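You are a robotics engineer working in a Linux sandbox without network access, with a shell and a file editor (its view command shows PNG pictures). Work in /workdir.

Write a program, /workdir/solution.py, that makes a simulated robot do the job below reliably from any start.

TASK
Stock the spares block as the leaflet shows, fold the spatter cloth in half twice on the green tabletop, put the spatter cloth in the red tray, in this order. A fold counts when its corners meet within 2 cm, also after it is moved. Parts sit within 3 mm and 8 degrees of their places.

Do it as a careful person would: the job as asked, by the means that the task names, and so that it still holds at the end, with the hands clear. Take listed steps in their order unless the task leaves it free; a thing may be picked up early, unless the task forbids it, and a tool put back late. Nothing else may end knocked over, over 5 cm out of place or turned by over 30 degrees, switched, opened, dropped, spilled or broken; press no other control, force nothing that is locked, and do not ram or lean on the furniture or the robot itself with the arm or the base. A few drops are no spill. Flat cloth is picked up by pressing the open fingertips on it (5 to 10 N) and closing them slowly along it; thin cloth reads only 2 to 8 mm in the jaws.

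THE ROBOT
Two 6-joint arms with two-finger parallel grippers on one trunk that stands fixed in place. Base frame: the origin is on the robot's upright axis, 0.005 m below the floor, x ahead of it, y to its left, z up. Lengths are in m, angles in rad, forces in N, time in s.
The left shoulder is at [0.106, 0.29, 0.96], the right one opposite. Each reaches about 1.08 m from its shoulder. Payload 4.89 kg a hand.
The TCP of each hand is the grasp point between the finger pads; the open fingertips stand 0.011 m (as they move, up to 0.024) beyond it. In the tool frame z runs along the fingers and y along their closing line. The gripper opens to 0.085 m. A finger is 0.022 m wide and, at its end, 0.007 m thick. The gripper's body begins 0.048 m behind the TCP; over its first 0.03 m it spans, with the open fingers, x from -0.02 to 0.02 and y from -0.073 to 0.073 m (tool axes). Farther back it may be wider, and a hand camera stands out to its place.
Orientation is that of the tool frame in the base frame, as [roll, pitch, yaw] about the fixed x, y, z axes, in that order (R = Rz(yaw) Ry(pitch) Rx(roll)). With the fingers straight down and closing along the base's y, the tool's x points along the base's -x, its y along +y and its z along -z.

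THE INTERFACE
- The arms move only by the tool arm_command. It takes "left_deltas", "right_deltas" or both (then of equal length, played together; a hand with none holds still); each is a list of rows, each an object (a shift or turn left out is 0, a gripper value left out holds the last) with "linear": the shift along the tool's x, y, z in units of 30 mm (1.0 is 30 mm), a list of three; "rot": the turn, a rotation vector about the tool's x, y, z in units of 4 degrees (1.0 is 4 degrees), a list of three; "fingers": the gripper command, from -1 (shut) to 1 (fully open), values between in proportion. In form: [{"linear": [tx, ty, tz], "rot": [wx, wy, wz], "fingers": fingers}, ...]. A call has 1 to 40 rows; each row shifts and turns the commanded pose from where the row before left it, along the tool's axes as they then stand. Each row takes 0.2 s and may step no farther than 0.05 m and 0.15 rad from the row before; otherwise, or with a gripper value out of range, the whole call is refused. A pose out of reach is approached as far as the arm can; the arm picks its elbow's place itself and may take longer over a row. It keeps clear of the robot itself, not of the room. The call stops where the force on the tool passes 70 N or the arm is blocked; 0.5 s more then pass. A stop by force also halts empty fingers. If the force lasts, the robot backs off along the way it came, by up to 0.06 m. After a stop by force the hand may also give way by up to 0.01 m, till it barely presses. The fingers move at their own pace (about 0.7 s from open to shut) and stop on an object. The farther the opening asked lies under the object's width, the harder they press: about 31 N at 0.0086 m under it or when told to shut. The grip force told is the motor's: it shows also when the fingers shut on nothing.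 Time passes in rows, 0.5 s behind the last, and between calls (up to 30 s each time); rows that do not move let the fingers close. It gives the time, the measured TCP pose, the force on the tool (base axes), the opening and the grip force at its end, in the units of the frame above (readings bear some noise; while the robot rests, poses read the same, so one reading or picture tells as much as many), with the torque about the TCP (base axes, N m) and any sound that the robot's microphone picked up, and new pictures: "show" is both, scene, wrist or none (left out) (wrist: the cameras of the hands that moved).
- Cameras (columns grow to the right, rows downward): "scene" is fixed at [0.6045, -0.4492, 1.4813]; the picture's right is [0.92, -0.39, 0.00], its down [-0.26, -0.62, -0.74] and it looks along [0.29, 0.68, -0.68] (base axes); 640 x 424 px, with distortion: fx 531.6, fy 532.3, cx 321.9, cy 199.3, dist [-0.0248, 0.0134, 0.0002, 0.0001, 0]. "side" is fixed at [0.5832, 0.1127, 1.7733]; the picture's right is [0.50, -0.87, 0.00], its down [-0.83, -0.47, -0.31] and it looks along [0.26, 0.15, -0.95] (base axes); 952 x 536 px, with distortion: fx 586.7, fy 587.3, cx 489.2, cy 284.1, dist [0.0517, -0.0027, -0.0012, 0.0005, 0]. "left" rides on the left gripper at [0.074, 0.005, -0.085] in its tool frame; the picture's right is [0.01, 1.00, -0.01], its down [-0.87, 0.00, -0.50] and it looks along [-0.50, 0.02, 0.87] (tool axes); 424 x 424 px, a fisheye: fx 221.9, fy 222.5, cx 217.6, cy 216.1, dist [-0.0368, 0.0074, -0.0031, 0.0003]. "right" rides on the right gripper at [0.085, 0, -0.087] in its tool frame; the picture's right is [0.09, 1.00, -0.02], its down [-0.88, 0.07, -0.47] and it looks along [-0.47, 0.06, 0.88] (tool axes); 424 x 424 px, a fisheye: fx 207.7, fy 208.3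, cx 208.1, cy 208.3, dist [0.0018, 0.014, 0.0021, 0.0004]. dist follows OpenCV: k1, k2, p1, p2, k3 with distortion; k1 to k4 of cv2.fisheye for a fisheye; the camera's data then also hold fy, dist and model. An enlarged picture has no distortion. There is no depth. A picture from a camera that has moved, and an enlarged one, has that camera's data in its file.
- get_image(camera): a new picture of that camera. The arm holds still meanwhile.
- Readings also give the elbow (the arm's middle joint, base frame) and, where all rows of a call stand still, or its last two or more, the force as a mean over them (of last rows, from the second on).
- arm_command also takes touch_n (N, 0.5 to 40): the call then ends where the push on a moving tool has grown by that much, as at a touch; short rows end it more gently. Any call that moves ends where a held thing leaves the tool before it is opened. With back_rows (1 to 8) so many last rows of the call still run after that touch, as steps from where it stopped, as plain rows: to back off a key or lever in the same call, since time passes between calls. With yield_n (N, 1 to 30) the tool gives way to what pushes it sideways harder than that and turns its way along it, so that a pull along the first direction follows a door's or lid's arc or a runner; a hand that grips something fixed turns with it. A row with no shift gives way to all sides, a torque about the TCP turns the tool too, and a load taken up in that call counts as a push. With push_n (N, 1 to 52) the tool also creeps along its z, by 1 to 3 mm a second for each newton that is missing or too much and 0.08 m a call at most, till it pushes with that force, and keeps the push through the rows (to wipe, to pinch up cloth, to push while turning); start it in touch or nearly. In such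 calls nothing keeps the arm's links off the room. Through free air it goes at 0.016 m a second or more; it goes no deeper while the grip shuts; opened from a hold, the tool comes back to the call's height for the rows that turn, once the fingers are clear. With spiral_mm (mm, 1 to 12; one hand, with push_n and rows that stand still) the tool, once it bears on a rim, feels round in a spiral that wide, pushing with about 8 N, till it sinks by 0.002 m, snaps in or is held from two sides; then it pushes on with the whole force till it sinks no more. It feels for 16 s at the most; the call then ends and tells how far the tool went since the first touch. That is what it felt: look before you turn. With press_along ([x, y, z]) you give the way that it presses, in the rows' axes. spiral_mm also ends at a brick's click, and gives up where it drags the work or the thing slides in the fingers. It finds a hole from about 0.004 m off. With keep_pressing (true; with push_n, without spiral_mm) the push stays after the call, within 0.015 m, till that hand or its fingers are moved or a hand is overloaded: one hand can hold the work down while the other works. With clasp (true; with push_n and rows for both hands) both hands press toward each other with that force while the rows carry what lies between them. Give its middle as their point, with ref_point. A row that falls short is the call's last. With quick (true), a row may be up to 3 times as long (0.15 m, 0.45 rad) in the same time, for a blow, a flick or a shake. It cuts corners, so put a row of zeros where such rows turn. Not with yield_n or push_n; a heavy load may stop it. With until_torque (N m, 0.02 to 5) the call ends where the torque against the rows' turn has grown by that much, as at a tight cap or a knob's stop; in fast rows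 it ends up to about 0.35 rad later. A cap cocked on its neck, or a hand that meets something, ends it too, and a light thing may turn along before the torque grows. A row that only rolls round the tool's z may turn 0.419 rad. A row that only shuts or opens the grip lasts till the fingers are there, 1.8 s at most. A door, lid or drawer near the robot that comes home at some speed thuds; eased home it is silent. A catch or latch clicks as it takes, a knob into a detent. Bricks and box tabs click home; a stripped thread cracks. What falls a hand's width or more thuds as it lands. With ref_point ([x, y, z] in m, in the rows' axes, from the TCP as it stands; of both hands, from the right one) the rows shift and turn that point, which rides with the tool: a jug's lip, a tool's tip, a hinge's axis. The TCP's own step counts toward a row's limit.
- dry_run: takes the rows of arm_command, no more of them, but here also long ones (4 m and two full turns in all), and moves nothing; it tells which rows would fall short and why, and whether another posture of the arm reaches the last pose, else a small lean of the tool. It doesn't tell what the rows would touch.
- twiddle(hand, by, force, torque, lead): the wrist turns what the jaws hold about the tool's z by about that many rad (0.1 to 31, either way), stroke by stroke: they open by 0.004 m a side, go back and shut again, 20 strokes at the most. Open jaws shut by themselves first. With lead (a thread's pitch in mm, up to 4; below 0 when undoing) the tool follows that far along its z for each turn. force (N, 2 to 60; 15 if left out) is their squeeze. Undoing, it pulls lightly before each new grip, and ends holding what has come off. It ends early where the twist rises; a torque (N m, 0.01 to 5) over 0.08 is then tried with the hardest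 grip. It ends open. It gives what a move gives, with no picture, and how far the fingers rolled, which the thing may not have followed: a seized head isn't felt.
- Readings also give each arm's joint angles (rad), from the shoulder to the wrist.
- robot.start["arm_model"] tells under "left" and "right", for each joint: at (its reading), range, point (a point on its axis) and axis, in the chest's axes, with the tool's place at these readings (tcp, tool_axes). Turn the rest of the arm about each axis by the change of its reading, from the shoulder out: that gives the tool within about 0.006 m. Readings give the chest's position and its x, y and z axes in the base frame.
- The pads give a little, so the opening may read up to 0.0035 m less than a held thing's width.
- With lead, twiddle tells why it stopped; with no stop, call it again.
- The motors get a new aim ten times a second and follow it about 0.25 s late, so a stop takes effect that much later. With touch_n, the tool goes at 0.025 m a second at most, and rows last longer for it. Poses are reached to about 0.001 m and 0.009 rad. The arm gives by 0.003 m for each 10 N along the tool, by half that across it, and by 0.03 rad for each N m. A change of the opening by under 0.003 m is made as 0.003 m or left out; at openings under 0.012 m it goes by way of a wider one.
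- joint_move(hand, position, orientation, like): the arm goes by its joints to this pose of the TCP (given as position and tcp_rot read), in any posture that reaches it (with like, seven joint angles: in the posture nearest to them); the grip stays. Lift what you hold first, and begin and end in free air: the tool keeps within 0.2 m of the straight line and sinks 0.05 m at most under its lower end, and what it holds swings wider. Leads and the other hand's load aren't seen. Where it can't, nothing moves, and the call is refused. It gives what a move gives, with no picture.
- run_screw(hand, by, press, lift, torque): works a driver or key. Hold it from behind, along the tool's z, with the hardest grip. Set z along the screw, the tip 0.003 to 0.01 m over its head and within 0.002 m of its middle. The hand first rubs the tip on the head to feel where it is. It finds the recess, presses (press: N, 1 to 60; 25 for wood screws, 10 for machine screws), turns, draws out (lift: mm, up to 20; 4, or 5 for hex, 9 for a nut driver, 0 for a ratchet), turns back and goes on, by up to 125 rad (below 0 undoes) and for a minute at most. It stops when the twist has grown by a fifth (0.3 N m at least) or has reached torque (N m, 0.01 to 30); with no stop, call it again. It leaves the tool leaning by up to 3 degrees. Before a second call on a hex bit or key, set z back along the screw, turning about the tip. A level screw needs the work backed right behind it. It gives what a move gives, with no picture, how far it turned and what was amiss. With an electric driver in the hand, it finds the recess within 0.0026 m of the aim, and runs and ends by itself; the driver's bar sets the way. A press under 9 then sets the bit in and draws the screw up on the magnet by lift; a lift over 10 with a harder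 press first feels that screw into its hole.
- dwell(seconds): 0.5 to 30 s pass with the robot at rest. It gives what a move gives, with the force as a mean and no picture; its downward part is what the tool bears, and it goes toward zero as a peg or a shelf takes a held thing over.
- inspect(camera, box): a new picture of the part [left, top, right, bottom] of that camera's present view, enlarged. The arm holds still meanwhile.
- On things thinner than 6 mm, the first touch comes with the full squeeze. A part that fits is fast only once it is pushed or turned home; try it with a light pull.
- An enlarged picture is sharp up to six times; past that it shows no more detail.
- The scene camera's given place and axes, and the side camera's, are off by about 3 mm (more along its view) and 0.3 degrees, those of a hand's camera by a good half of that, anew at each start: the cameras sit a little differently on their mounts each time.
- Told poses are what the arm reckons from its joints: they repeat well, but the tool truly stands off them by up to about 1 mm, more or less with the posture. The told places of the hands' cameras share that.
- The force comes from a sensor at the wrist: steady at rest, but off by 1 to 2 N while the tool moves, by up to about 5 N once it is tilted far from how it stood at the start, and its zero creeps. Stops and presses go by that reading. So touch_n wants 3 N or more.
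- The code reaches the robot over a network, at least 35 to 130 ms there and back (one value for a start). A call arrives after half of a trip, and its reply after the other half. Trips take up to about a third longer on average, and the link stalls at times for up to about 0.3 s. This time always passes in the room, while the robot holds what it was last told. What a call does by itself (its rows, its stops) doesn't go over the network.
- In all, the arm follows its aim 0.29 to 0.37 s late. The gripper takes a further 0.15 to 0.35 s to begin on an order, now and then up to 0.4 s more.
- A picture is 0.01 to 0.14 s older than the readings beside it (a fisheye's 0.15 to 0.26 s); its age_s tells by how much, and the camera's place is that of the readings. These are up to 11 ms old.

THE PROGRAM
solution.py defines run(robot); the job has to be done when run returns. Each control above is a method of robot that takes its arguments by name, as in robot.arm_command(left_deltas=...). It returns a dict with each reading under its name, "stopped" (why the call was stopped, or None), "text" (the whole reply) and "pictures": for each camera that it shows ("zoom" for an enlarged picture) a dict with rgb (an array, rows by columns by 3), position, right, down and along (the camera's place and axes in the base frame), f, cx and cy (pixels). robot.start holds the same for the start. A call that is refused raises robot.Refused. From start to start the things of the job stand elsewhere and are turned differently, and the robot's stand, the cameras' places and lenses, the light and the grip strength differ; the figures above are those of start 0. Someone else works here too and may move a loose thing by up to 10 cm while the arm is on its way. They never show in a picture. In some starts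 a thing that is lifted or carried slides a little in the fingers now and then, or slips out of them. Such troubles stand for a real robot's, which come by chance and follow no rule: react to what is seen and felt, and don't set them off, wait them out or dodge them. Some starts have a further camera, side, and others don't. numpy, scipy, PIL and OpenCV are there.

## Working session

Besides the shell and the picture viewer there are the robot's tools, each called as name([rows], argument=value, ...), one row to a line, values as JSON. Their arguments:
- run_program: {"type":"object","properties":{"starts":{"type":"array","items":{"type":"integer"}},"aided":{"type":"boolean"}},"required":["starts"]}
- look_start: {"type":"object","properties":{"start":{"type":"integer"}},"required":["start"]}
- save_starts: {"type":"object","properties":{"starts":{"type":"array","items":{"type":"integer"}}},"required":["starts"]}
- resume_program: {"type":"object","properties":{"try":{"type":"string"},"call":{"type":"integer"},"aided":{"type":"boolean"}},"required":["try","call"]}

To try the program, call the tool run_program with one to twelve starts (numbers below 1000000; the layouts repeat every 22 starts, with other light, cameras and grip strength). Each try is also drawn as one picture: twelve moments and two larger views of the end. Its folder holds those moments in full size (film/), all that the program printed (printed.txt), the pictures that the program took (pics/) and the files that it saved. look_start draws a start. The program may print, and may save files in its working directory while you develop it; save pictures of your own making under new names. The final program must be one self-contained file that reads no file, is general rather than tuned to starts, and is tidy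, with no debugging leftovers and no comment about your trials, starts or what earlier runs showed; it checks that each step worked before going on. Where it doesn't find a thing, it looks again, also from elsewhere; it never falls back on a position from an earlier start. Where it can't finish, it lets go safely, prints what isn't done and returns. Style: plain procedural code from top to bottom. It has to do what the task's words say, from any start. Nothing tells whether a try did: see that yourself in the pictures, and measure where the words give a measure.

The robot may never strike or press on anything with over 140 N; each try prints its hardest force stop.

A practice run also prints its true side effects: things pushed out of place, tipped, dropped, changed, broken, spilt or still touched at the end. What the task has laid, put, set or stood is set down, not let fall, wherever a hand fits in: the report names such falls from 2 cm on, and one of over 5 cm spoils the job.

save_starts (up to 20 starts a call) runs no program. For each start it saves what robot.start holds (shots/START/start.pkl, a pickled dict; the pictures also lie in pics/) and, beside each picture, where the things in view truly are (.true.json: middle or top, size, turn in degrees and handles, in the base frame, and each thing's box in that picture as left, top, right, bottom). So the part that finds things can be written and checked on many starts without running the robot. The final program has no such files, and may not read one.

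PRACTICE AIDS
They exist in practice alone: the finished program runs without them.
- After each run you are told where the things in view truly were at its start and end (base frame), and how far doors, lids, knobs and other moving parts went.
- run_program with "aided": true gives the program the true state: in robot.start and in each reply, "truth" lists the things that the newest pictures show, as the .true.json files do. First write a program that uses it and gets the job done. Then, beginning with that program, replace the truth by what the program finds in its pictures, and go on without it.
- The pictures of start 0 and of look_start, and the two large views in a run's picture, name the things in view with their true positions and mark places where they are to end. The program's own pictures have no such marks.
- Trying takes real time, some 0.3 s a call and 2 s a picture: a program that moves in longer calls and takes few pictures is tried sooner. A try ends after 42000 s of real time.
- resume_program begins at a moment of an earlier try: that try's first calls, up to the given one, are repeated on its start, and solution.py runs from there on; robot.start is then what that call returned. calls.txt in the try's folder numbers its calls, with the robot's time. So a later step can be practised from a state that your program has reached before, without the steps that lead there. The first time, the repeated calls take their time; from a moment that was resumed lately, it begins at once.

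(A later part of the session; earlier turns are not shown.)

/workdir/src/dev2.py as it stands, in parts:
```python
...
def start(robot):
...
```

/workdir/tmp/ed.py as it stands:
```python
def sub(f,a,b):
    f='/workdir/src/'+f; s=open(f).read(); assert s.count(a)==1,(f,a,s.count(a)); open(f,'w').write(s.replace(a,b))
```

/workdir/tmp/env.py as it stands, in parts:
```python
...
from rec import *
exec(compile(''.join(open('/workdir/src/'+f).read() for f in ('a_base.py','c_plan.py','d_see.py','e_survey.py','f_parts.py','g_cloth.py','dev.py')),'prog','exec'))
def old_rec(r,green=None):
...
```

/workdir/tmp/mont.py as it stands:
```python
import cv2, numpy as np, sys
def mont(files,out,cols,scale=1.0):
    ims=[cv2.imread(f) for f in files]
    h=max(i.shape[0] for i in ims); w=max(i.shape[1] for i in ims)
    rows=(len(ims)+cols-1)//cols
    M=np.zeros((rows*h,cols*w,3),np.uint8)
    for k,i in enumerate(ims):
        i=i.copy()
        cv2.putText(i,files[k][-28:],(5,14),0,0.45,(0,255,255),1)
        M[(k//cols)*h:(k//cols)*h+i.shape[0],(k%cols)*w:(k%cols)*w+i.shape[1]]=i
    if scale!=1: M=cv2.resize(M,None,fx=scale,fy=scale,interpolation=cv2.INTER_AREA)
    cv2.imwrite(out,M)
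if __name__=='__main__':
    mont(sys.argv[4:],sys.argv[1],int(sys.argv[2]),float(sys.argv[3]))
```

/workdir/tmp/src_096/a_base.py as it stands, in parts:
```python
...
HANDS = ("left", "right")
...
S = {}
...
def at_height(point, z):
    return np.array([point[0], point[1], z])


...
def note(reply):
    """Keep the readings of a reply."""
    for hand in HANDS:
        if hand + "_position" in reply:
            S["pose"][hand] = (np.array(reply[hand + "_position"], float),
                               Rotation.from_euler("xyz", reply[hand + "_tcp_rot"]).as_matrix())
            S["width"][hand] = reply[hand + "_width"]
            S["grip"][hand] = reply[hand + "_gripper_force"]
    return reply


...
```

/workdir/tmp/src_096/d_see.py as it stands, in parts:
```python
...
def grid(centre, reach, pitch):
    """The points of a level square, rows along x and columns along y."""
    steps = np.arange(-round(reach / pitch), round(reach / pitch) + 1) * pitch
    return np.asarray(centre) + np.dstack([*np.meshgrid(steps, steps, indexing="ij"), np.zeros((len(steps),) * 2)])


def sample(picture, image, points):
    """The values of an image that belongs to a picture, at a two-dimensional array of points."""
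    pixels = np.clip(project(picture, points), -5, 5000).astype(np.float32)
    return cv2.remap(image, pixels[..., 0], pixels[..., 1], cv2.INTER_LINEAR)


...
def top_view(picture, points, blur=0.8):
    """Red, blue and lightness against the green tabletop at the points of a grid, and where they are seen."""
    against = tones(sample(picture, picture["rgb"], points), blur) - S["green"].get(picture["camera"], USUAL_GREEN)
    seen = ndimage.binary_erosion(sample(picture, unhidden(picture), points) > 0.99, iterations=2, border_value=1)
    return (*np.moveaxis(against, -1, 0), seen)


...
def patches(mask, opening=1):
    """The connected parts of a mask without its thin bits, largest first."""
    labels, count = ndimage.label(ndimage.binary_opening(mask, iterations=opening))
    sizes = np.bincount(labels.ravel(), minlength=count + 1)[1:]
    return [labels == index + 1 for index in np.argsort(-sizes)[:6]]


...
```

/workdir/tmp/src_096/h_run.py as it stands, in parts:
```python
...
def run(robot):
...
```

```bash
cd /workdir && cat src/c_plan.py && sed -n 1,110p src/d_see.py
```

```text
# ---------------------------------------------------------------- planning a grip

# The parts from the foot up: the outline as (height, radius), the radius that they rest on when lying,
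# the height at which they are gripped from the side and the lowest that the fingers reach when gripped end on.
NOZZLE = {"name": "gas nozzle", "waist": 0.022, "lowest": 0.024, "rest": 0.0088, "sunk": 0.0, "opening": 0.032,
          "outline": np.array([(0, 0.0088), (0.038, 0.0088), (0.051, 0.0072)])}
TIP = {"name": "contact tip", "waist": 0.02, "lowest": 0.016, "rest": 0.0059, "sunk": 0.0117, "opening": 0.026,
       "outline": np.array([(0, 0.0039), (0.012, 0.0039), (0.0121, 0.0068), (0.0275, 0.0068), (0.0276, 0.003),
                            (0.038, 0.003), (0.0443, 0.002)])}
KINDS = (NOZZLE, TIP)
# The block's proportions. All of these are multiplied by the scale that is measured on the block.
BLOCK_LENGTH, BLOCK_WIDTH, BLOCK_HEIGHT, PEG_TOP, PITCH = 0.166, 0.073, 0.0231, 0.0461, 0.0414
PEG_RADIUS, HOLE_RADIUS, NOZZLE_MOUTH = 0.00365, 0.0042, 0.0058
TRAY_RIM, TRAY_FLOOR = 0.038, 0.004
LEAST_SUPPORT, GOOD_SUPPORT = 0.4, 0.48


def fingertip(opening):
    """How far the fingertips stand beyond the TCP."""
    return float(np.interp(opening, [0.015, 0.03, 0.045, 0.06, 0.085], [0.0241, 0.0235, 0.0217, 0.019, 0.011]))


def tip_pose(point, R, opening):
    """The pose with the middle between the fingertips over a point and their lowest edge at its height."""
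    return point - fingertip(opening) * R[:, 2] + (0.011 * abs(R[2, 0]) + (opening / 2 + 0.007) * abs(R[2, 1])) * UP, R


def lean(direction, angle):
    """The direction of fingers that point down and, by the angle, the given way."""
    return unit(at_height(direction, 0)) * math.sin(angle) - UP * math.cos(angle)


def hand_boxes(opening):
    """One half of the hand as boxes in the tool frame, from the fingertip to the camera: low and high corners."""
    gap, end = opening / 2, fingertip(opening)
    boxes = np.array([(-0.011, 0.011, gap, gap + 0.009, end - 0.012, end),
                      (-0.011, 0.011, gap, gap + 0.012, end - 0.025, end - 0.012),
                      (-0.011, 0.011, gap, gap + 0.016, end - 0.037, end - 0.025),
                      (-0.014, 0.014, gap, gap + 0.024, end - 0.044, end - 0.037),
                      (-0.0195, 0.0195, gap, gap + 0.036, end - 0.056, end - 0.044),
                      (-0.0195, 0.0195, 0.008, 0.062, -0.048, end - 0.056),
                      (-0.02, 0.02, -0.07, 0.07, -0.075, -0.048),
                      (-0.042, 0.042, -0.05, 0.05, -0.2, -0.075),
                      (-0.062, 0.0, -0.04, 0.04, -0.135, -0.085),
                      (0.04, 0.11, -0.03, 0.03, -0.12, -0.07)])
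    return boxes[:, 0::2], boxes[:, 1::2]


def hand_points(opening):
    """Points on the hand behind its pads, in the tool frame."""
    low, high = (corner[3:] for corner in hand_boxes(opening))
    return np.array([(x, y, z) for a, b in zip(low, high) for x in (a[0], b[0]) for y in (-b[1], b[1])
                     for z in np.linspace(a[2], b[2], 3)])


def along_part(part, height):
    return part["foot"] + part["axis"] * height * S["scale"]


def standing(part):
    return part["axis"][2] > 0.999


def propped(part):
    """Whether a part leans on something, neither upright nor flat."""
    return abs(part["axis"][2]) > 0.05 and not standing(part)


def on_table(depth, side, height=0.0):
    """The point so far behind the table's front edge, at a place along it."""
    return S["inward"] * (S["front"] + depth) + S["leftward"] * side + UP * (S["top"] + height)


def depth_behind_edge(points):
    return points @ S["inward"] - S["front"]


def on_block(u, v, height):
    """Points given along the block, across it toward the pegs, and above the table."""
    x, y, yaw = S["block"]
    offsets = np.multiply.outer(u, heading(yaw)) + np.multiply.outer(v, heading(yaw + math.pi / 2)) + height * UP
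    return np.array([x, y, S["top"]]) + S["scale"] * offsets


def seats(kind, height=BLOCK_HEIGHT):
    """The four places of a kind of part."""
    return on_block((np.arange(4) - 1.5) * PITCH, np.full(4, PITCH / 2 if kind is NOZZLE else -PITCH / 2), height)


def seated_part(kind, index):
    return {"kind": kind, "foot": seats(kind, BLOCK_HEIGHT - kind["sunk"])[index], "axis": UP}


def obstacles(near, without=None):
    """Balls (x, y, z, radius) that fill the known things round a point."""
    balls = []
    for part in S["loose"] + list(S["seated"].values()):
        if part is not without:
            heights, radii = part["kind"]["outline"].T
            balls += [(*along_part(part, h), np.interp(h, heights, radii) * S["scale"])
                      for h in np.linspace(0.004, heights[-1] - 0.004, 7)]
    u, v = np.meshgrid(np.linspace(-0.5, 0.5, 24) * BLOCK_LENGTH, np.linspace(-0.5, 0.5, 11) * BLOCK_WIDTH)
    balls += [(*p, 0.0) for p in on_block(u.ravel(), v.ravel(), BLOCK_HEIGHT)]
    balls += [(*p, PEG_RADIUS) for drop in (0.003, 0.011, 0.019) for p in seats(NOZZLE, PEG_TOP - drop)]
    corners = S["tray"]
    for a, b in zip(corners, np.roll(corners, 1, 0)):
        balls += [(*at_height(p, S["top"] + TRAY_RIM), 0.003) for p in np.linspace(a, b, 28)]
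    balls = np.array(balls)
    return balls[np.linalg.norm(balls[:, :2] - near[:2], axis=1) < 0.16]


def clearance(pose, opening, balls):
    """The least distance of the hand from the balls."""
    q = (balls[:, :3] - pose[0]) @ pose[1]
    q[:, 1] = np.abs(q[:, 1])
    low, high = hand_boxes(opening)
    beyond = np.maximum(low - q[:, None], q[:, None] - high)
    distance = np.linalg.norm(np.maximum(beyond, 0), axis=2) + np.minimum(beyond.max(2), 0)
    return (distance.min(1) - balls[:, 3]).min(initial=0.05)


def room_cost(hand, pose, opening):
    """Infinite where the hand or the wrist would meet the table or what adjoins it; grows beyond the table's ends."""
    p, R = pose
    body = np.vstack([p + hand_points(opening) @ R.T, posture(hand, p, R)[2]])
    radius = np.append(np.zeros(len(body) - 3), [0.065] * 3)
    height, sideways = body[:, 2] - radius - S["top"], body @ S["leftward"]
    outside = np.maximum(sideways - S["ends"][1], S["ends"][0] - sideways) + radius
    over_table = body @ S["inward"] + radius > S["front"] - 0.011
    if np.any((over_table & (height < 0.003)) | ((outside > -0.03) & (height < 0.02))):
        return math.inf
    return 20 * np.max(outside - 0.05, where=height < 0.29, initial=0.0)


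def pose_cost(hand, pose, opening, balls):
    """How awkward a pose is: near to things, leaning, wound up, or out over the table's ends."""
    p, R = pose
    if not (reaches(hand, p, R) and reaches(hand, p + 0.09 * UP, R, 0.004)):
        return math.inf
    gap = clearance(pose, opening, balls)
    return (3 * math.exp(-gap / 0.002) + 0.5 * math.exp(-gap / 0.008) + 1.5 * (1 + R[2, 2])
            + 0.06 * abs(posture(hand, p, R)[1]) + room_cost(hand, pose, opening))


def lengthwise(part, closing):
    return abs(part["axis"] @ closing) > 0.7


def end_on(part, R):
    return standing(part) or R[:, 2] @ part["axis"] < -0.8


def opening_for(part, closing):
    kind = part["kind"]
    return kind["outline"][-1, 0] * S["scale"] + 0.012 if lengthwise(part, closing) else kind["opening"]


def grip_pose(part, closing, tilt):
    """The pose that has a part between the ends of the pads, leaning about the closing line."""
    kind, axis = part["kind"], part["axis"]
    up = UP if standing(part) else tool_frame(axis, UP)[:, 1]
    R = tool_frame(turn(closing, tilt) @ -up, closing)
    length, underside = kind["outline"][-1, 0], part["foot"] @ up - kind["rest"] * S["scale"]
    end = fingertip(length if lengthwise(part, closing) else 0)
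    corners = np.array([R @ [x, 0, end] for x in (-0.011, 0.011)])
    p = along_part(part, length / 2 if lengthwise(part, closing) else kind["waist"]) - (end - 0.007) * R[:, 2]
    if end_on(part, R):
        p += axis * ((along_part(part, kind["lowest"]) - p) @ axis - (corners @ axis).min())
    else:
        p += 0.007 * (R[:, 0] @ up) * R[:, 0]
    return (p if standing(part) else p + up * (underside + 0.002 - ((p + corners) @ up).min())), R


def in_hand(part, pose):
    """A part's foot and axis in the tool frame."""
    return (part["foot"] - pose[0]) @ pose[1], part["axis"] @ pose[1]


def standing_pose(held, foot, closing):
    """The pose that stands a held part upright with its foot at a point."""
    R = tool_frame(UP, closing) @ tool_frame(held[1], np.array([0.0, 1.0, 0.0])).T
    return foot - R @ held[0], R


def laying_pose(part, pose, laid):
    """The pose that lays a part, gripped where it lay, in another place."""
    swing = tool_frame(laid["axis"], UP) @ tool_frame(part["axis"], UP).T
    return laid["foot"] + swing @ (pose[0] - part["foot"]), swing @ pose[1]


def level_directions(count, first=0.0):
    return [heading(first + angle) for angle in np.arange(count) * 2 * math.pi / count]


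def cheapest(options):
    return min((option for option in options if option[0] < math.inf), key=lambda option: option[0], default=None)


def grips(hand, part, tilts):
    """The possible grips (cost, closing line, tilt) of a part, best first."""
    balls = obstacles(part["foot"], part)
    lines = level_directions(24 if standing(part) else 2 if propped(part) else 4, bearing(part["axis"]) + math.pi / 2)
    options = [(pose_cost(hand, grip_pose(part, closing, tilt), opening_for(part, closing), balls)
                + 1.5 * lengthwise(part, closing), closing, tilt)
               for closing in lines for tilt in sorted({*tilts, *(-t for t in tilts)})]
    return sorted((option for option in options if option[0] < math.inf), key=lambda option: option[0])


def best_seating(hand, kind, held, seat):
    """The cost and the closing line of the best way to stand a held part on its seat, or None."""
    balls = obstacles(seat)
    balls = balls[(np.linalg.norm(balls[:, :2] - seat[:2], axis=1) > 0.005) & (balls[:, 2] > seat[2] + 0.001)]
    return cheapest((pose_cost(hand, standing_pose(held, seat, closing), kind["opening"] - 0.005, balls), closing)
                    for closing in level_directions(24))


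def seating_grip(hand, part, seat):
    """The best grip (cost, closing line, tilt) from which a part can be stood on its seat, or None."""
    options, seatings = [], {}
    for cost, closing, tilt in grips(hand, part, (0, 0.2, 0.4, 0.6, 0.75) if standing(part) else (1.2, 1.33, 1.45)):
        pose = grip_pose(part, closing, tilt)
        held = in_hand(part, pose)
        if standing(part) or (end_on(part, pose[1]) and pose[1][:, 2] @ S["inward"] > 0.6 and not propped(part)):
            if tilt not in seatings:
                seatings[tilt] = best_seating(hand, part["kind"], held, seat)
            if seatings[tilt]:
                options.append((cost + seatings[tilt][0] + (4 if standing(part) else 12) * (1 + held[1][2]), closing, tilt))
    return cheapest(options)


def lying_part(kind, waist, axis, level, shift=0.0):
    centre = at_height(waist, level + kind["rest"] * S["scale"])
    return {"kind": kind, "foot": centre + axis * (shift - kind["waist"]) * S["scale"], "axis": axis}


def free_places(part, seat, depths=(0.06, 0.03)):
    """Free spots by the table's front edge as (cost, point), best first."""
    places, level = [], seat @ S["leftward"]
    for side in np.arange(max(level - 0.3, S["ends"][0] + 0.05), min(level + 0.3, S["ends"][1] - 0.05), 0.025):
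        for depth in depths:
            point = on_table(depth, side)
            balls = obstacles(point, part)
            room = min(0.05, (np.linalg.norm(balls[:, :2] - point[:2], axis=1) - balls[:, 3]).min(initial=1),
                       -depth_in(S["cloth"], point))
            if room > 0.022:
                places.append((2.6 - 40 * room - 10 * depth + abs(side - level), point))
    return sorted(places, key=lambda place: place[0])


def staging(hand, part, seat):
    """How to lay a part by the table's edge, top outward, so that it can be gripped end on; failing that, nearer.

    Gives (cost, closing line, tilt, the part as laid) or None.
    """
    firsts, unturned = grips(hand, part, (0, 0.25, 0.5, 0.7))[:6], heading(bearing(part["axis"]))
    everything, options, nearer = S["loose"], [], []
    S["loose"] = [other for other in everything if other is not part]
    for place_cost, point in free_places(part, seat):
        if options and place_cost > cheapest(options)[0] - 1.9:
            break
        balls = obstacles(point)
        for axis in [turn(UP, swing) @ -S["inward"] for swing in (0, 0.3, -0.3)] + [unturned]:
            laid = lying_part(part["kind"], point, axis, S["top"])
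            way = cheapest((place_cost + cost + pose_cost(hand, laying_pose(part, grip_pose(part, closing, tilt), laid),
                                                          opening_for(part, closing), balls), closing, tilt, laid)
                           for cost, closing, tilt in firsts)
            if way and axis is unturned:
                nearer.append((way[0] + 10 * np.linalg.norm((point - S["arm"][hand]["shoulder"])[:2]), *way[1:]))
            elif way and (second := seating_grip(hand, laid, seat)):
                askew = [grip_pose(lying_part(part["kind"], point, swing @ axis, S["top"]), swing @ second[1], second[2])
                         for swing in (turn(UP, 0.05), turn(UP, -0.05))]
                narrow = any(pose_cost(hand, pose, part["kind"]["opening"], balls) == math.inf for pose in askew)
                options.append((way[0] + second[0] + narrow, *way[1:]))
    S["loose"] = everything
    return cheapest(options) or cheapest(nearer)


def next_part(hand, kind):
    """Of the loose parts that are easy to grip, the one nearest to the pegs, where room will get scarce."""
    def urgency(part):
        cost = min([grip[0] for grip in grips(hand, part, (0, 0.3, 0.6))], default=1e6)
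        return max(cost, 2.5) + np.linalg.norm(seats(NOZZLE) - part["foot"], axis=1).min()
    return min((part for part in S["loose"] if part["kind"] is kind), key=urgency, default=None)


def drawn_in(hand, p, R):
    """A pose, brought toward the shoulder by what it lacks in reach."""
    lack = max(0.008 - posture(hand, p, R)[0], 0)
    return p - 1.2 * lack * unit(at_height(p - S["arm"][hand]["shoulder"], 0)), R


def route_to(hand, pose, height=0.095):
    """Waypoints up, across and down to a pose, with all of the hand at least so high on the way across."""
    start = S["aim"][hand]
    if np.linalg.norm((pose[0] - start[0])[:2]) < 0.008 and angle_between(start[1], pose[1]) < 0.3:
        return [(at_height(pose[0], max(pose[0][2], start[0][2] - 0.01)), pose[1]), pose]
    body = np.vstack([hand_points(0.03), [0, 0, fingertip(0) + 0.02]])
    level = S["top"] + height - min((body @ R[2]).min() for _, R in [start] + between(hand, start, pose, 12))
    return [drawn_in(hand, at_height(p, max(p[2], level)), R) for p, R in (start, pose)] + [pose]


def raised(pose, height):
    return pose[0] + height * UP, pose[1]


# ---------------------------------------------------------------- reading pictures

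# The tones of a green tabletop, until they are measured for a camera.
USUAL_GREEN = np.array([-0.15, -0.15, 4.7])


def grid(centre, reach, pitch):
    """The points of a level square, rows along x and columns along y."""
    steps = np.arange(-round(reach / pitch), round(reach / pitch) + 1) * pitch
    return np.asarray(centre) + np.dstack([*np.meshgrid(steps, steps, indexing="ij"), np.zeros((len(steps),) * 2)])


def sample(picture, image, points):
    """The values of an image that belongs to a picture, at a two-dimensional array of points."""
    pixels = np.clip(project(picture, points), -5, 5000).astype(np.float32)
    return cv2.remap(image, pixels[..., 0], pixels[..., 1], cv2.INTER_LINEAR)


def cover(mask, picture, points, value):
    """Paint what a convex thing covers in a picture."""
    points = points[(points - picture["position"]) @ picture["along"] > 0.01]
    if len(points) > 2:
        cv2.fillConvexPoly(mask, cv2.convexHull(np.int32(np.clip(project(picture, points), -3e4, 3e4))), value)


def unhidden(picture):
    """One where a picture is not covered by fingers, else zero."""
    mask = np.ones(picture["rgb"].shape[:2], np.float32)
    for (p, R), width in picture["hands"].values():
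        for low, high in list(zip(*hand_boxes(width)))[:7]:
            corners = np.array(np.meshgrid(*zip(low - 0.002, high + 0.002))).reshape(3, -1).T
            for side in (1, -1):
                cover(mask, picture, p + corners * [1, side, 1] @ R.T, 0)
    return mask


def tones(rgb, blur=0.8):
    """Red against green, blue against green and lightness, as logarithms."""
    r, g, b = np.moveaxis(np.log(cv2.GaussianBlur(np.float32(rgb), (0, 0), blur) + 6), -1, 0)
    return np.dstack([r - g, b - g, (r + g + b) / 3])


def top_view(picture, points, blur=0.8):
    """Red, blue and lightness against the green tabletop at the points of a grid, and where they are seen."""
    against = tones(sample(picture, picture["rgb"], points), blur) - S["green"].get(picture["camera"], USUAL_GREEN)
    seen = ndimage.binary_erosion(sample(picture, unhidden(picture), points) > 0.99, iterations=2, border_value=1)
    return (*np.moveaxis(against, -1, 0), seen)


def ramp(value, low, high):
    return np.float32(np.clip((value - low) / (high - low), 0, 1))


def patches(mask, opening=1):
    """The connected parts of a mask without its thin bits, largest first."""
    labels, count = ndimage.label(ndimage.binary_opening(mask, iterations=opening))
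    sizes = np.bincount(labels.ravel(), minlength=count + 1)[1:]
    return [labels == index + 1 for index in np.argsort(-sizes)[:6]]


def rectangle(points):
    """The corners of the least rectangle round level points."""
    corners = cv2.boxPoints(cv2.minAreaRect(np.float32(points[:, :2] * 1000))) / 1000
    return np.column_stack([corners, np.full(4, points[0, 2])])


def depth_in(outline, point):
    """How far a point lies inside a level polygon; negative outside."""
    return cv2.pointPolygonTest(np.float32(outline[:, :2]), (float(point[0]), float(point[1])), True)


def edge_map(picture, blur):
    """The structure tensor of the colour gradient, scaled so that any clear edge has a strength near one."""
    image = cv2.GaussianBlur(tones(picture["rgb"], 0.3) * np.float32([1, 1, 0.35]), (0, 0), blur)
    gx, gy = (cv2.Sobel(image, cv2.CV_32F, *order) / 8 for order in ((1, 0), (0, 1)))
    tensor = np.dstack([(gx * gx).sum(2), (gx * gy).sum(2), (gy * gy).sum(2)])
    strength = np.sqrt(tensor[..., 0] + tensor[..., 2])
    ceiling = cv2.dilate(strength, np.ones((2 * math.ceil(1.5 * blur) + 1,) * 2)) + 3 * np.median(strength) + 0.01 / blur
    return tensor * (unhidden(picture) / ceiling ** 2)[..., None]


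def edge_support(picture, edges, points, tangents):
    """For contour points (candidates by points), how well the picture has an edge along each."""
    xx, xy, yy = np.moveaxis(sample(picture, edges, points), -1, 0)
    tx, ty = np.moveaxis(project(picture, points + 0.0005 * tangents) - project(picture, points), -1, 0)
    length = tx * tx + ty * ty + 1e-9
    crosswise = np.abs(xx * ty * ty - 2 * xy * tx * ty + yy * tx * tx) / length
    return np.sqrt(crosswise) - 0.5 * np.sqrt(np.abs(xx + yy - crosswise))


def fit_contour(picture, contour, pivot, spread, share):
    """Shift (x, y), turn and scale a contour about a pivot onto a picture's edges: that change and its support.

    The support drops where less than the given share of the contour is in view.
    """
    points, tangents, weights = contour
    shown = weights * sample(picture, unhidden(picture), points[None])[0]
    weights = shown / max(shown.sum(), share * weights.sum())
    pixel = 0.001 / np.linalg.norm(np.diff(project(picture, [pivot, pivot + 0.001 * picture["right"]]), axis=0))
    draws = np.random.default_rng(0).standard_normal((14, 260, 4))
    best, shape, maps = np.zeros(4), np.diag(np.square(spread)), picture.setdefault("edge maps", {})
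    for draw in draws:
        changes = best + np.vstack([draw, np.zeros(4)]) @ np.linalg.cholesky(shape + 1e-14 * np.eye(4)).T
        blur = float(np.clip(round(math.sqrt(shape[0, 0] + shape[1, 1]) / pixel / 2.5), 1, 5))
        if blur not in maps:
            maps[blur] = edge_map(picture, blur)
        turns = Rotation.from_rotvec(np.outer(changes[:, 2], UP)).as_matrix().transpose(0, 2, 1)
        moved = pivot + (points - pivot) @ turns * (1 + changes[:, 3, None, None])
```

```bash
cd /workdir && cat runs/096_start238/pics/018_left.json; echo; cat runs/096_start238/pics/005_left.json; echo; cat runs/096_start238/pics/020_zoom.json; echo; cat src/dev2.py src/xf.py; cat tmp/rec.py; cat src/f_parts.py
```

```text
{"position": [0.722, 0.3019, 1.1711], "right": [0.035, 0.9991, 0.0236], "down": [0.8672, -0.0421, 0.4962], "along": [0.4968, 0.0031, -0.8679], "f": 222.8, "cx": 215.3, "cy": 214.2, "fy": 223.4, "dist": [-0.0317, 0.0117, -0.0019, -0.0], "model": "fisheye", "age_s": 0.234}
{"position": [0.7251, 0.306, 1.1737], "right": [0.026, 0.9994, 0.0233], "down": [0.8701, -0.034, 0.4918], "along": [0.4923, 0.0075, -0.8704], "f": 222.8, "cx": 215.3, "cy": 214.2, "fy": 223.4, "dist": [-0.0317, 0.0117, -0.0019, -0.0], "model": "fisheye", "age_s": 0.234}
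{"position": [0.722, 0.3023, 1.1711], "right": [0.0359, 0.999, 0.0233], "down": [0.8672, -0.0428, 0.4961], "along": [0.4967, 0.0023, -0.8679], "f": 197.2, "cx": 422.7, "cy": 422.7, "age_s": 0.25}

def gaps():
    t = [t for t in last_truth() if t["name"] == "spatter cloth"]
    if not t or "own_corners" not in t[0]: return ""
    C = np.array(t[0]["own_corners"]); D = np.linalg.norm(C[:, None] - C, axis=2) * 1000
    return f" GAP {D[0, 3]:.0f} {D[1, 2]:.0f} max {D.max():.0f}"
def st(): return cloth_truth() + gaps() + f" w {S['width']['left'] * 1000:.1f} {S['width']['right'] * 1000:.1f} g {S['grip']['left']:.0f} {S['grip']['right']:.0f}"
_le = seen_corner
def seen_corner(h, e, f):
    r = _le(h, e, f); P("  seen_corner", h, rel(r), cloth_truth()); return r
PEEK = [0]
EXTRA = []
def peek(hold):
    c = np.mean([S["pose"][h][0] for h in hold], 0)
    zoom("scene", c * [1, 1, 0.5] + [0, 0, S["top"] / 2] + 0.03 * S["inward"], 0.2); P("  peek", S["robot"].n, st())
_cc = carry_cloth
def carry_cloth(hold, edge, path, **k):
    was = holding_cloth(hold) and "opening" not in k
    r = _cc(hold, edge, path, **k)
    err = max(np.linalg.norm(S["pose"][h][0] - clamp_pose(h, hold, edge, *path[-1])[0]) for h in hold)
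    if err > 0.003: P("  SHORT", S["robot"].n, round(err * 1000), short(path[-1]))
    if was and not r: P("  LOST")
    if was and (PEEK[0] or not r): peek(hold)
    return r
_wf = work_fingers
def work_fingers(hold, edge, path):
    if len(path) == 9 and path[0][3] == 0.014 and PEEK[0]: peek(HANDS)
    _wf(hold, edge, path)
_co = clamp_overhang
def clamp_overhang(asides, middle):
    r = _co(asides, middle); P(S["robot"].n, "clamp", rel(middle), "->", r and (short(list(r[0].values())[0]), short(r[1])), st()); return r
trace("see_cloth", after=lambda: cloth_truth() + gaps())
trace("slide_cloth", "see_tray", "shape_as_expected", only_bad=True)
def start(robot):
    begin(Spy(robot))
    T = []
    for cam in ("scene", "left", "right"):
        S["robot"].get_image(camera=cam); T += [t for t in last_truth() if t["name"] not in ("red tray", "green tabletop") or "top" in t]
    true_world(T + EXTRA); S["loose"] = []
    S["seated"] = {(k["name"], i): seated_part(k, i) for k in KINDS for i in range(4)}
    return nearest_hand(S["tray"].mean(0))

trace("seat_part", "overlook", "sight_block", "look_at_part", "take", "set_down", "hover_over_seat", "insert", "go", "update_block", "staging", only_bad=True)
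trace("survey", after=lambda: world()[:200])
_run = run
def run(robot): PEEK[0] = 1; _run(Spy(robot))
import pickle, cv2, numpy as np, glob
def recs(d):
    out=[]
    with open(d+'/rec.pkl','rb') as f:
        while True:
            try: r=pickle.load(f)
            except EOFError: break
            r['pic']['rgb']=cv2.imdecode(np.frombuffer(r['png'],np.uint8),1); r['run']=d.split('/')[-1]
            T=r['truth']; r['truth']=(T['things'] if isinstance(T,dict) else T) or []
            out.append(r)
    return out
def sheet(ims,cols,out='/workdir/tmp/m.png',labels=None,scale=1):
    h=max(i.shape[0] for i in ims); w=max(i.shape[1] for i in ims); rows=-(-len(ims)//cols)
    M=np.zeros((rows*h,cols*w,3),np.uint8)
    for k,i in enumerate(ims):
        if i.ndim==2: i=np.dstack([i]*3)
        i=np.ascontiguousarray(np.clip(i,0,255).astype(np.uint8)[:,:,::-1])
        if labels: cv2.putText(i,str(labels[k]),(3,int(12/scale)),0,0.4/scale,(0,255,255),max(1,int(1/scale)))
        M[k//cols*h:k//cols*h+i.shape[0],k%cols*w:k%cols*w+i.shape[1]]=i
    if scale!=1: M=cv2.resize(M,None,fx=scale,fy=scale,interpolation=cv2.INTER_AREA)
    cv2.imwrite(out,M)


# ---------------------------------------------------------------- stocking the block

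def holding(hand):
    return S["width"][hand] > 0.005


def look_at_part(hand, part):
    """Measure a part from close by; whether it is still about where it was."""
    middle = along_part(part, 0.024)
    picture = zoom(hand, middle, 0.045)
    best = refit_part(picture, part)
    if best["support"] < GOOD_SUPPORT:
        best = best_supported([best] + [other for other in find_parts(picture, middle, 0.06) if other["kind"] is part["kind"]
                                        and np.linalg.norm(along_part(other, 0.024) - middle) < 0.018])
    if best["support"] < GOOD_SUPPORT and S["setbacks"]:
        best = best_supported([best, refit_propped(picture, part)])
    if best["support"] > LEAST_SUPPORT:
        part.update(best)
    return best["support"] > LEAST_SUPPORT


def take(hand, part, closing, tilt):
    """Grip a part; gives how it sits in the hand, or None."""
    pose, opening = grip_pose(part, closing, tilt), opening_for(part, closing)
    if not go(hand, route_to(hand, raised(pose, 0.036 if abs(tilt) < 1 else 0.02)), opening=opening):
        return None
    level = 0.0
    if abs(tilt) < 1:
        move(hand, [pose], step=0.005, touch_n=4)
    elif move(hand, [raised(pose, -0.005)], step=0.002, touch_n=4)["stopped"]:
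        level = (S["pose"][hand][0] - pose[0])[2] + 0.002
        move(hand, [raised(pose, level - 0.001)])
    if not arrived(hand, pose, 0.007):
        return None
    if set_fingers(hand, 0) < 0.009 * S["scale"]:
        set_fingers(hand, opening)
        return None
    S["taken"] = (S["aim"][hand], opening)
    return in_hand(part, raised(S["pose"][hand], -level))


def set_down(hand, pose, opening):
    """Lower what the hand holds to a pose, let go and lift the hand; whether it got there with the part."""
    if not (go(hand, route_to(hand, raised(pose, 0.028))) and holding(hand)):
        return False
    move(hand, [raised(pose, -0.0005)], step=0.003, touch_n=3)
    set_fingers(hand, opening)
    S["taken"] = None
    return go(hand, [raised(pose, 0.06)])


def put_back(hand):
    """Return a held part to where it was taken, and leave the fingers open."""
    if S["taken"] and holding(hand):
        set_down(hand, *S["taken"])
    require(not (S["taken"] and holding(hand)), "a part could not be put back")
    S["taken"] = None


def hover_over_seat(hand, kind, held, index):
    """Carry a part over its seat and measure the block from there; gives the pose that stands it there, or None."""
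    for _ in range(3):
        seat = seats(kind)[index]
        seating = best_seating(hand, kind, held, seat)
        if not seating:
            return None
        above = raised(standing_pose(held, seat, seating[1]), 0.044 if kind is NOZZLE else 0.032)
        if not (go(hand, route_to(hand, above)) and holding(hand)):
            return None
        if update_block(zoom(hand, seat + 0.01 * UP, 0.075), (0.002, 0.002, 0.02, 0), 0.34, seat):
            return standing_pose(held, seats(kind)[index], seating[1])
        find_work(hand)
    return None


def insert(hand, kind, pose):
    """Lower a held part onto its peg or into its hole, feeling for it if it meets the rim; whether it went on."""
    start, end, enough = (0.034, 0.0005, 0.014) if kind is NOZZLE else (0.009, -0.008, -0.005)
    if not go(hand, [raised(pose, start)]):
        return False
    for step, force in ((0.004 if kind is NOZZLE else 0.002, 3), (0.0012, 8)):
        move(hand, [raised(pose, end)], step=step, touch_n=force)
        if S["pose"][hand][0][2] < pose[0][2] + enough:
            return True
    for radius in (4, 9):
        before = S["pose"][hand][0][2]
        send({hand: [S["aim"][hand]] * 2}, push_n=8, spiral_mm=radius, press_along=(-UP @ pose[1]).tolist())
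        if S["pose"][hand][0][2] < before - 0.005:
            return True
    return False


def seat_part(hand, part, index):
    """Take one part to its seat, by way of the table's edge if it has to be gripped anew; whether it sits."""
    kind, seat = part["kind"], seats(part["kind"])[index]
    for _, closing, tilt in grips(hand, part, (0, 0.25, 0.5, 0.7))[:1]:
        plan = seating_grip(hand, part, seat) if standing(part) else staging(hand, part, seat)
        closing, tilt = plan[1:3] if plan else (closing, tilt)
        go(hand, route_to(hand, raised(grip_pose(part, closing, tilt), 0.06)), opening=opening_for(part, closing))
    for regrips in range(4):
        if not look_at_part(hand, part):
            return False
        grip = seating_grip(hand, part, seat)
        if grip and (regrips or standing(part) or grip[0] < 3):
            break
        plan = staging(hand, part, seat)
        if grip and not plan:
            break
        if not (plan and regrips < 3 and take(hand, part, *plan[1:3])
                and set_down(hand, laying_pose(part, S["aim"][hand], plan[3]), opening_for(part, plan[1]))):
            return False
        part.update(plan[3])
    held = take(hand, part, *grip[1:])
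    S["loose"] = [other for other in S["loose"] if other is not part]
    pose = held and hover_over_seat(hand, kind, held, index)
    if not (pose and insert(hand, kind, pose)):
        return False
    set_fingers(hand, S["width"][hand] + 0.009)
    S["taken"] = None
    move(hand, [(at_height(S["aim"][hand][0], pose[0][2] + 0.06), pose[1])], step=0.02)
    picture = zoom(hand, seat + 0.02 * UP, 0.08)
    update_block(picture, (0.0012, 0.0012, 0.015, 0), 0.3, seat)
    return check_seat(picture, kind, index)


def stock_block(hand):
    """The nozzles onto the pegs, then the contact tips into the holes, the farthest seat first."""
    hand, fruitless = survey(hand, 0), 0
    while kind := next((kind for kind in KINDS if missing(kind)), None):
        index = max(missing(kind), key=lambda i: np.linalg.norm(seats(kind)[i] - S["arm"][hand]["shoulder"]))
        part = next_part(hand, kind)
        worked = part is not None and seat_part(hand, part, index)
        S["setbacks"], fruitless = S["setbacks"] + (not worked), 0 if worked else fruitless + 1
        if not worked or len(S["seated"]) == 8:
            put_back(hand)
            require(S["setbacks"] < 16 and fruitless < 6, f"a {kind['name']} could not be {'seated' if part else 'found'}")
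            hand = survey(hand, max(fruitless - 1, 0))
```

```bash
cd /workdir && python tmp/mont.py tmp/m.png 3 1.2 runs/096_start238/pics/002_left.png runs/096_start238/pics/005_left.png runs/096_start238/pics/018_left.png
```

```text
(no output)
```

View /workdir/tmp/m.png

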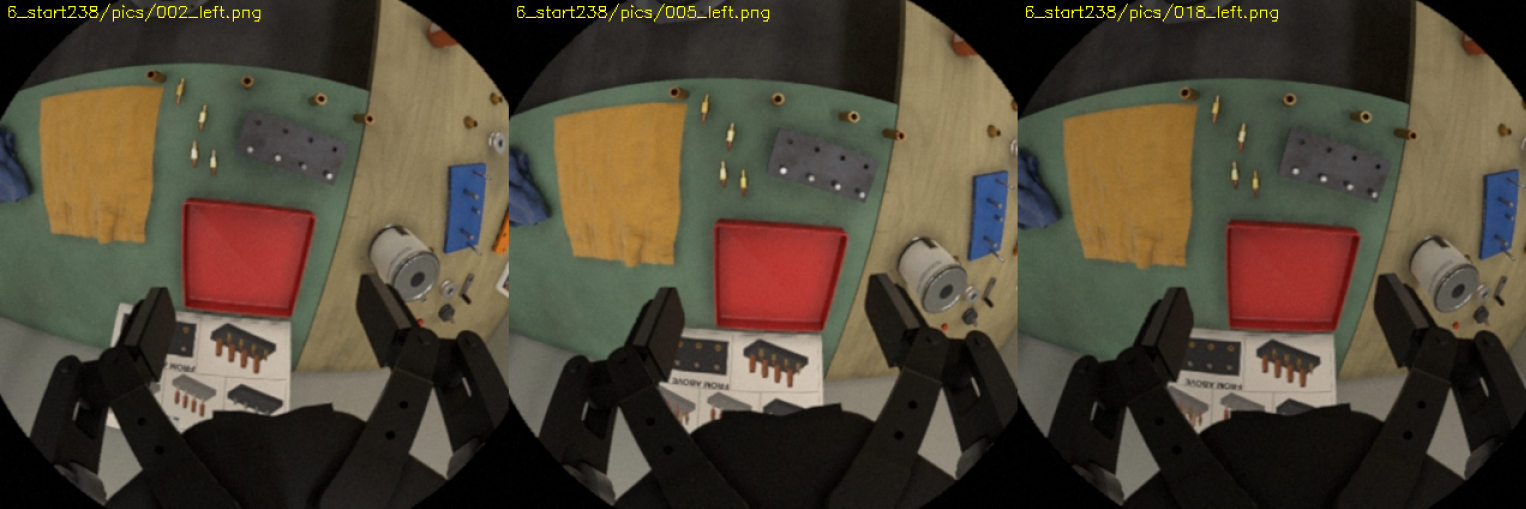

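save_starts(starts=[238])

```text
shots/238: start.pkl, pics/000_scene.true.json, pics/000_right.true.json, pics/000_left.true.json, pics/000_side.true.json
```

```bash
cd /workdir && cat src/dev.py | head -60; ls tmp/*.py | head -80
```

```text
np.set_printoptions(precision=4, suppress=True, linewidth=200)
_log = []
def P(*a):
    if not _log: _log.append(open("log.txt", "w"))
    print(*a, file=_log[0], flush=True)
def things(r, name):
    T = r.get("truth", [])
    T = T["things"] if isinstance(T, dict) else T
    return [t for t in T if t["name"] == name]
def corners_true(cam="scene", radius=0.22, tag="", dz=0.04):
    c = S["cc"]
    view = present_view(cam)
    px = project(view, [c + [0, 0, dz] + radius * d for d in (view["right"], -view["right"], view["down"] * .7, -view["down"] * .7)])
    h, w = view["rgb"].shape[:2]
    lo = np.clip(px.min(0), 0, [w - 20, h - 20]); hi = np.clip(px.max(0), lo + 20, [w, h])
    r = S["robot"].inspect(camera=cam, box=[int(v) for v in (*lo, *hi)])
    t = things(r, "spatter cloth")[0]
    P(tag, str(t["own_corners"]).replace("0.", "."), t["top_z"], t["lies_open"], "| outline", str([c[:2] for c in t["corners"]]).replace("0.", ".")); S["outline"] = np.array(t["corners"])
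    return np.array(t["own_corners"])
def true_part(t):
    kind = NOZZLE if t["name"] == "gas nozzle" else TIP
    tl = math.radians(t["tilt"])
    axis = heading(math.radians(t["yaw"] + (90 if kind is NOZZLE else -90))) * math.sin(tl) + UP * math.cos(tl)
    return {"kind": kind, "axis": axis, "foot": np.array(t["centre"]) - axis * kind["outline"][-1, 0] * S["scale"] / 2}
def true_world(T):
    g = lambda n: [t for t in T if t["name"] == n]
    t = g("green tabletop")[0]
    n = heading(math.radians(t["yaw"] + 90)); e = cross(UP, n)
    S.update(top=t["top"][2], inward=n, leftward=e, front=n @ t["top"] - 0.35, ends=(e @ t["top"] - 0.862, e @ t["top"] + 0.862))
    b = g("spares block")[0]
    S.update(scale=b["size"][0] / 0.165, block=(*b["centre"][:2], math.radians(b["yaw"])), seated={})
    t = g("red tray")[0]; u = heading(math.radians(t["yaw"])) * t["size"][0] / 2; v = cross(UP, u)
    S["tray"] = np.array([t["top"] + u * i + v * j for i, j in ((-1, -1), (1, -1), (1, 1), (-1, 1))])
    S["cloth"] = np.array(g("spatter cloth")[0]["corners"])
    seen = {}
    for t in g("gas nozzle") + g("contact tip"): seen[tuple(t["centre"])] = true_part(t)
    S["loose"] = list(seen.values())

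import pickle, sys
REC = []
class Spy:
    def __init__(self, robot): self.r = robot; self.start = robot.start; self.Refused = robot.Refused; self.n = 0
    def __getattr__(self, name):
        def call(**k):
            r = getattr(self.r, name)(**k); self.n += 1
            S["last"] = r
            if "time_s" in r: S["t"] = r["time_s"]
            note(r)
            f = sys._getframe(1); tags = []
            while f and f.f_code.co_name != "run": tags.append(f.f_code.co_name); f = f.f_back
            if r.get("stopped") and "as much as was asked" not in r["stopped"] and "it sank" not in r["stopped"]: P("  STOP", self.n, tags[1:5], r["stopped"][:110])
            with open("texts.txt", "a") as tf: print("#", self.n, name, tags[:5], {a: (len(b) if "deltas" in a else b) for a, b in k.items()}, "\n" + r.get("text", ""), file=tf)
            if "sound" in r.get("text", ""): P("  SOUND", self.n, tags[:4], [l for l in r["text"].splitlines() if "sound" in l])
            for cam, p in r.get("pictures", {}).items():
                rec = dict(n=self.n, tags=tags, tag=S.get("tag"), cam=k.get("camera", cam), pic={a: b for a, b in p.items() if a != "rgb"}, png=cv2.imencode(".png", np.ascontiguousarray(p["rgb"]))[1].tobytes(), truth=r.get("truth"),
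                           S={a: b for a, b in S.items() if a not in ("robot", "cameras", "last", "views")})
                with open("rec.pkl", "ab") as f: pickle.dump(rec, f)
            return r
        return call
tmp/cols.py
tmp/d091.py
tmp/ed.py
tmp/env.py
tmp/finals.py
tmp/g_cloth_043.py
tmp/g_cloth_066.py
tmp/g_cloth_pin.py
tmp/g_cloth_pinch.py
tmp/g_cloth_pull.py
tmp/g_cloth_turn.py
tmp/kin.py
tmp/kin2.py
tmp/kin3.py
tmp/lay.py
tmp/lay2.py
tmp/mont.py
tmp/plantest.py
tmp/q1.py
tmp/q2.py
tmp/q3.py
tmp/r1.py
tmp/r10.py
tmp/r11.py
tmp/r12.py
tmp/r13.py
tmp/r14.py
tmp/r15.py
tmp/r16.py
tmp/r2.py
tmp/r3.py
tmp/r4.py
tmp/r5.py
tmp/r6.py
tmp/r7.py
tmp/r8.py
tmp/r9.py
tmp/rec.py
tmp/s1.py
tmp/s10.py
tmp/s11.py
tmp/s12.py
tmp/s13.py
tmp/s14.py
tmp/s2.py
tmp/s3.py
tmp/s4.py
tmp/s5.py
tmp/s6.py
tmp/s7.py
tmp/s8.py
tmp/s9.py
tmp/solution_072.py
tmp/solution_081.py
tmp/solution_091.py
tmp/solution_092.py
tmp/solution_096.py
tmp/state.py
tmp/t1.py
tmp/t2.py
tmp/t3.py
tmp/t4.py
tmp/t5.py
tmp/t6.py
tmp/t7.py
tmp/tri.py
tmp/tri2.py
tmp/truth.py
tmp/tx.py
tmp/u1.py
tmp/u2.py
tmp/u3.py
tmp/u4.py
tmp/u5.py
tmp/u6.py
tmp/u7.py
tmp/v1.py
tmp/v10.py
tmp/v2.py
tmp/v2o.py
```

```bash
cd /workdir/tmp && cat > replay.py <<'EOF'
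import sys, json, glob, pickle
import numpy as np, cv2
exec(compile(''.join(open('/workdir/src/'+f).read() for f in ('a_base.py','c_plan.py','d_see.py','e_survey.py','f_parts.py','g_cloth.py','h_run.py')),'prog','exec'))
np.set_printoptions(precision=3,suppress=True,linewidth=200)
def load(f):
    d={k:(np.array(v) if isinstance(v,list) else v) for k,v in json.load(open(f[:-3]+'json')).items()}
    d['rgb']=cv2.imread(f)[:,:,::-1].copy(); d['file']=f.split('/')[-1]; return d
class Fake:
    class Refused(Exception): pass
    def __init__(s,run,start):
        s.start=pickle.load(open(f'/workdir/shots/{start}/start.pkl','rb'))
        s.files=[f for f in sorted(glob.glob(f'/workdir/runs/{run}_start{start}/pics/*.png')) if '/000_' not in f]
    def arm_command(s,**k):
        r={'stopped':None}
        for h in HANDS:
            p,R=S['aim'][h]
            for row in k.get(h+'_deltas',[]):
                p=p+R@np.array(row['linear'])*.03; R=R@Rotation.from_rotvec(np.array(row['rot'])*math.radians(4)).as_matrix()
            r.update({h+'_position':p,h+'_tcp_rot':Rotation.from_matrix(R).as_euler('xyz'),h+'_width':S['width'][h],h+'_gripper_force':0})
        return r
    def get_image(s,camera): return {'pictures':{camera:load(s.files.pop(0))}}
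    def inspect(s,camera,box): p=load(s.files.pop(0)); print('  zoom',p['file'],box); return {'pictures':{'zoom':p}}
if __name__=='__main__':
    _ft=find_table
    def find_table(p):
        r=_ft(p); print(p['file'],r,'green',S['green'],'top',round(S['top'],4),'in',S.get('inward'),S.get('front'),S.get('ends'))
        points = grid(at_height(S["tray"].mean(0), S["top"]), 0.8, 0.004)
        red, blue, light, seen = top_view(p, points, 1.0)
        m=seen & (abs(red) < 0.085) & (abs(blue) < 0.13) & (light > -0.55)
        im=sample(p,p['rgb'],points).copy(); im[m]=im[m]//2+[0,0,127]; g=patches(m,2)[0]; im[g]=im[g]//2+[0,127,0]
        cv2.imwrite('/workdir/tmp/ft_'+p['file'],im[::-1,::-1,::-1]); return r
    run(Fake(sys.argv[1],sys.argv[2]))
EOF
python replay.py 096 238; python - <<'EOF'
import json
for t in (lambda T: T['things'] if isinstance(T,dict) else T)(json.load(open('/workdir/shots/238/pics/000_scene.true.json'))):
    if t['name'] in('green tabletop','spares block','red tray'): print(t)
EOF
cd /workdir; python tmp/mont.py tmp/m.png 3 1.2 tmp/ft_002_left.png tmp/ft_005_left.png tmp/ft_018_left.png
```

```text
002_left.png True green {'left': array([-0.15 , -0.198,  4.557])} top 0.75 in [ 0.994 -0.111  0.   ] 0.6200533242404446 (np.float64(-0.2719643088121291), np.float64(0.6044465170537355))
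005_left.png True green {'left': array([-0.15 , -0.198,  4.557])} top 0.75 in [ 0.994 -0.107  0.   ] 0.6197630987942679 (np.float64(-0.2719643088121291), np.float64(0.21758053826061294))
  zoom 006_zoom.png [201, 76, 327, 201]
  zoom 008_zoom.png [148, 85, 280, 215]
  zoom 011_zoom.png [123, 82, 309, 267]
  zoom 013_zoom.png [123, 82, 309, 267]
  zoom 016_zoom.png [123, 82, 309, 267]
018_left.png True green {'left': array([-0.15 , -0.198,  4.557])} top 0.7478 in [ 0.994 -0.106  0.   ] 0.6205533013101946 (np.float64(-0.2719643088121291), np.float64(0.21319600451765697))
  zoom 019_zoom.png [205, 78, 330, 202]
  zoom 020_zoom.png [8, 66, 147, 215]
  zoom 022_zoom.png [0, 83, 78, 212]
  zoom 023_zoom.png [0, 164, 91, 280]
  zoom 024_zoom.png [37, 161, 161, 293]
  zoom 025_zoom.png [0, 102, 25, 209]
  zoom 027_zoom.png [64, 56, 226, 218]
Stopped: the tabletop could not be felt. Not done: stock the spares block; fold the spatter cloth twice and put it in the red tray.
{'name': 'spares block', 'centre': [0.798, 0.404, 0.77], 'size': [0.17, 0.075, 0.048], 'yaw': -107.0, 'tilt': 0, 'foot_top_z': [0.746, 0.793], 'box': [286, 240, 358, 323]}
{'name': 'green tabletop', 'top': [0.935, -0.363, 0.746], 'size': [1.724, 0.69], 'yaw': -96.0}
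{'name': 'red tray', 'top': [1.009, 0.325, 0.75], 'size': [0.215, 0.215], 'yaw': -96.0}
```

View /workdir/tmp/m.png

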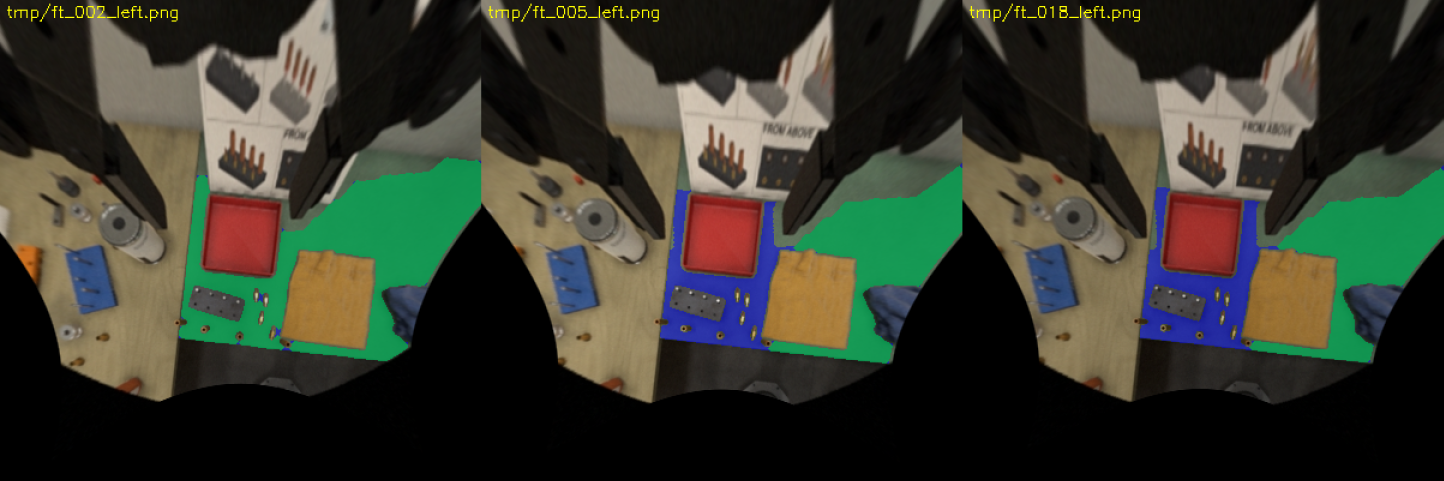

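save_starts(starts=[203,204,205,206,207,208,209,210,211,212,213,225,226,227,228,229,230,231,232,233])

```text
shots/203: start.pkl, pics/000_scene.true.json, pics/000_right.true.json, pics/000_left.true.json, pics/000_side.true.json
shots/204: start.pkl, pics/000_scene.true.json, pics/000_right.true.json, pics/000_left.true.json, pics/000_side.true.json
shots/205: start.pkl, pics/000_scene.true.json, pics/000_right.true.json, pics/000_left.true.json, pics/000_side.true.json
shots/206: start.pkl, pics/000_scene.true.json, pics/000_right.true.json, pics/000_left.true.json, pics/000_side.true.json
shots/207: start.pkl, pics/000_scene.true.json, pics/000_right.true.json, pics/000_left.true.json, pics/000_side.true.json
shots/208: start.pkl, pics/000_scene.true.json, pics/000_right.true.json, pics/000_left.true.json, pics/000_side.true.json
shots/209: start.pkl, pics/000_scene.true.json, pics/000_right.true.json, pics/000_left.true.json, pics/000_side.true.json
shots/210: start.pkl, pics/000_scene.true.json, pics/000_right.true.json, pics/000_left.true.json, pics/000_side.true.json
shots/211: start.pkl, pics/000_scene.true.json, pics/000_right.true.json, pics/000_left.true.json, pics/000_side.true.json
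shots/212: start.pkl, pics/000_scene.true.json, pics/000_right.true.json, pics/000_left.true.json, pics/000_side.true.json
shots/213: start.pkl, pics/000_scene.true.json, pics/000_right.true.json, pics/000_left.true.json, pics/000_side.true.json
shots/225: start.pkl, pics/000_scene.true.json, pics/000_right.true.json, pics/000_left.true.json, pics/000_side.true.json
shots/226: start.pkl, pics/000_scene.true.json, pics/000_right.true.json, pics/000_left.true.json, pics/000_side.true.json
shots/227: start.pkl, pics/000_scene.true.json, pics/000_right.true.json, pics/000_left.true.json, pics/000_side.true.json
shots/228: start.pkl, pics/000_scene.true.json, pics/000_right.true.json, pics/000_left.true.json, pics/000_side.true.json
shots/229: start.pkl, pics/000_scene.true.json, pics/000_right.true.json, pics/000_left.true.json, pics/000_side.true.json
shots/230: start.pkl, pics/000_scene.true.json, pics/000_right.true.json, pics/000_left.true.json, pics/000_side.true.json
shots/231: start.pkl, pics/000_scene.true.json, pics/000_right.true.json, pics/000_left.true.json, pics/000_side.true.json
shots/232: start.pkl, pics/000_scene.true.json, pics/000_right.true.json, pics/000_left.true.json, pics/000_side.true.json
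shots/233: start.pkl, pics/000_scene.true.json, pics/000_right.true.json, pics/000_left.true.json, pics/000_side.true.json
```

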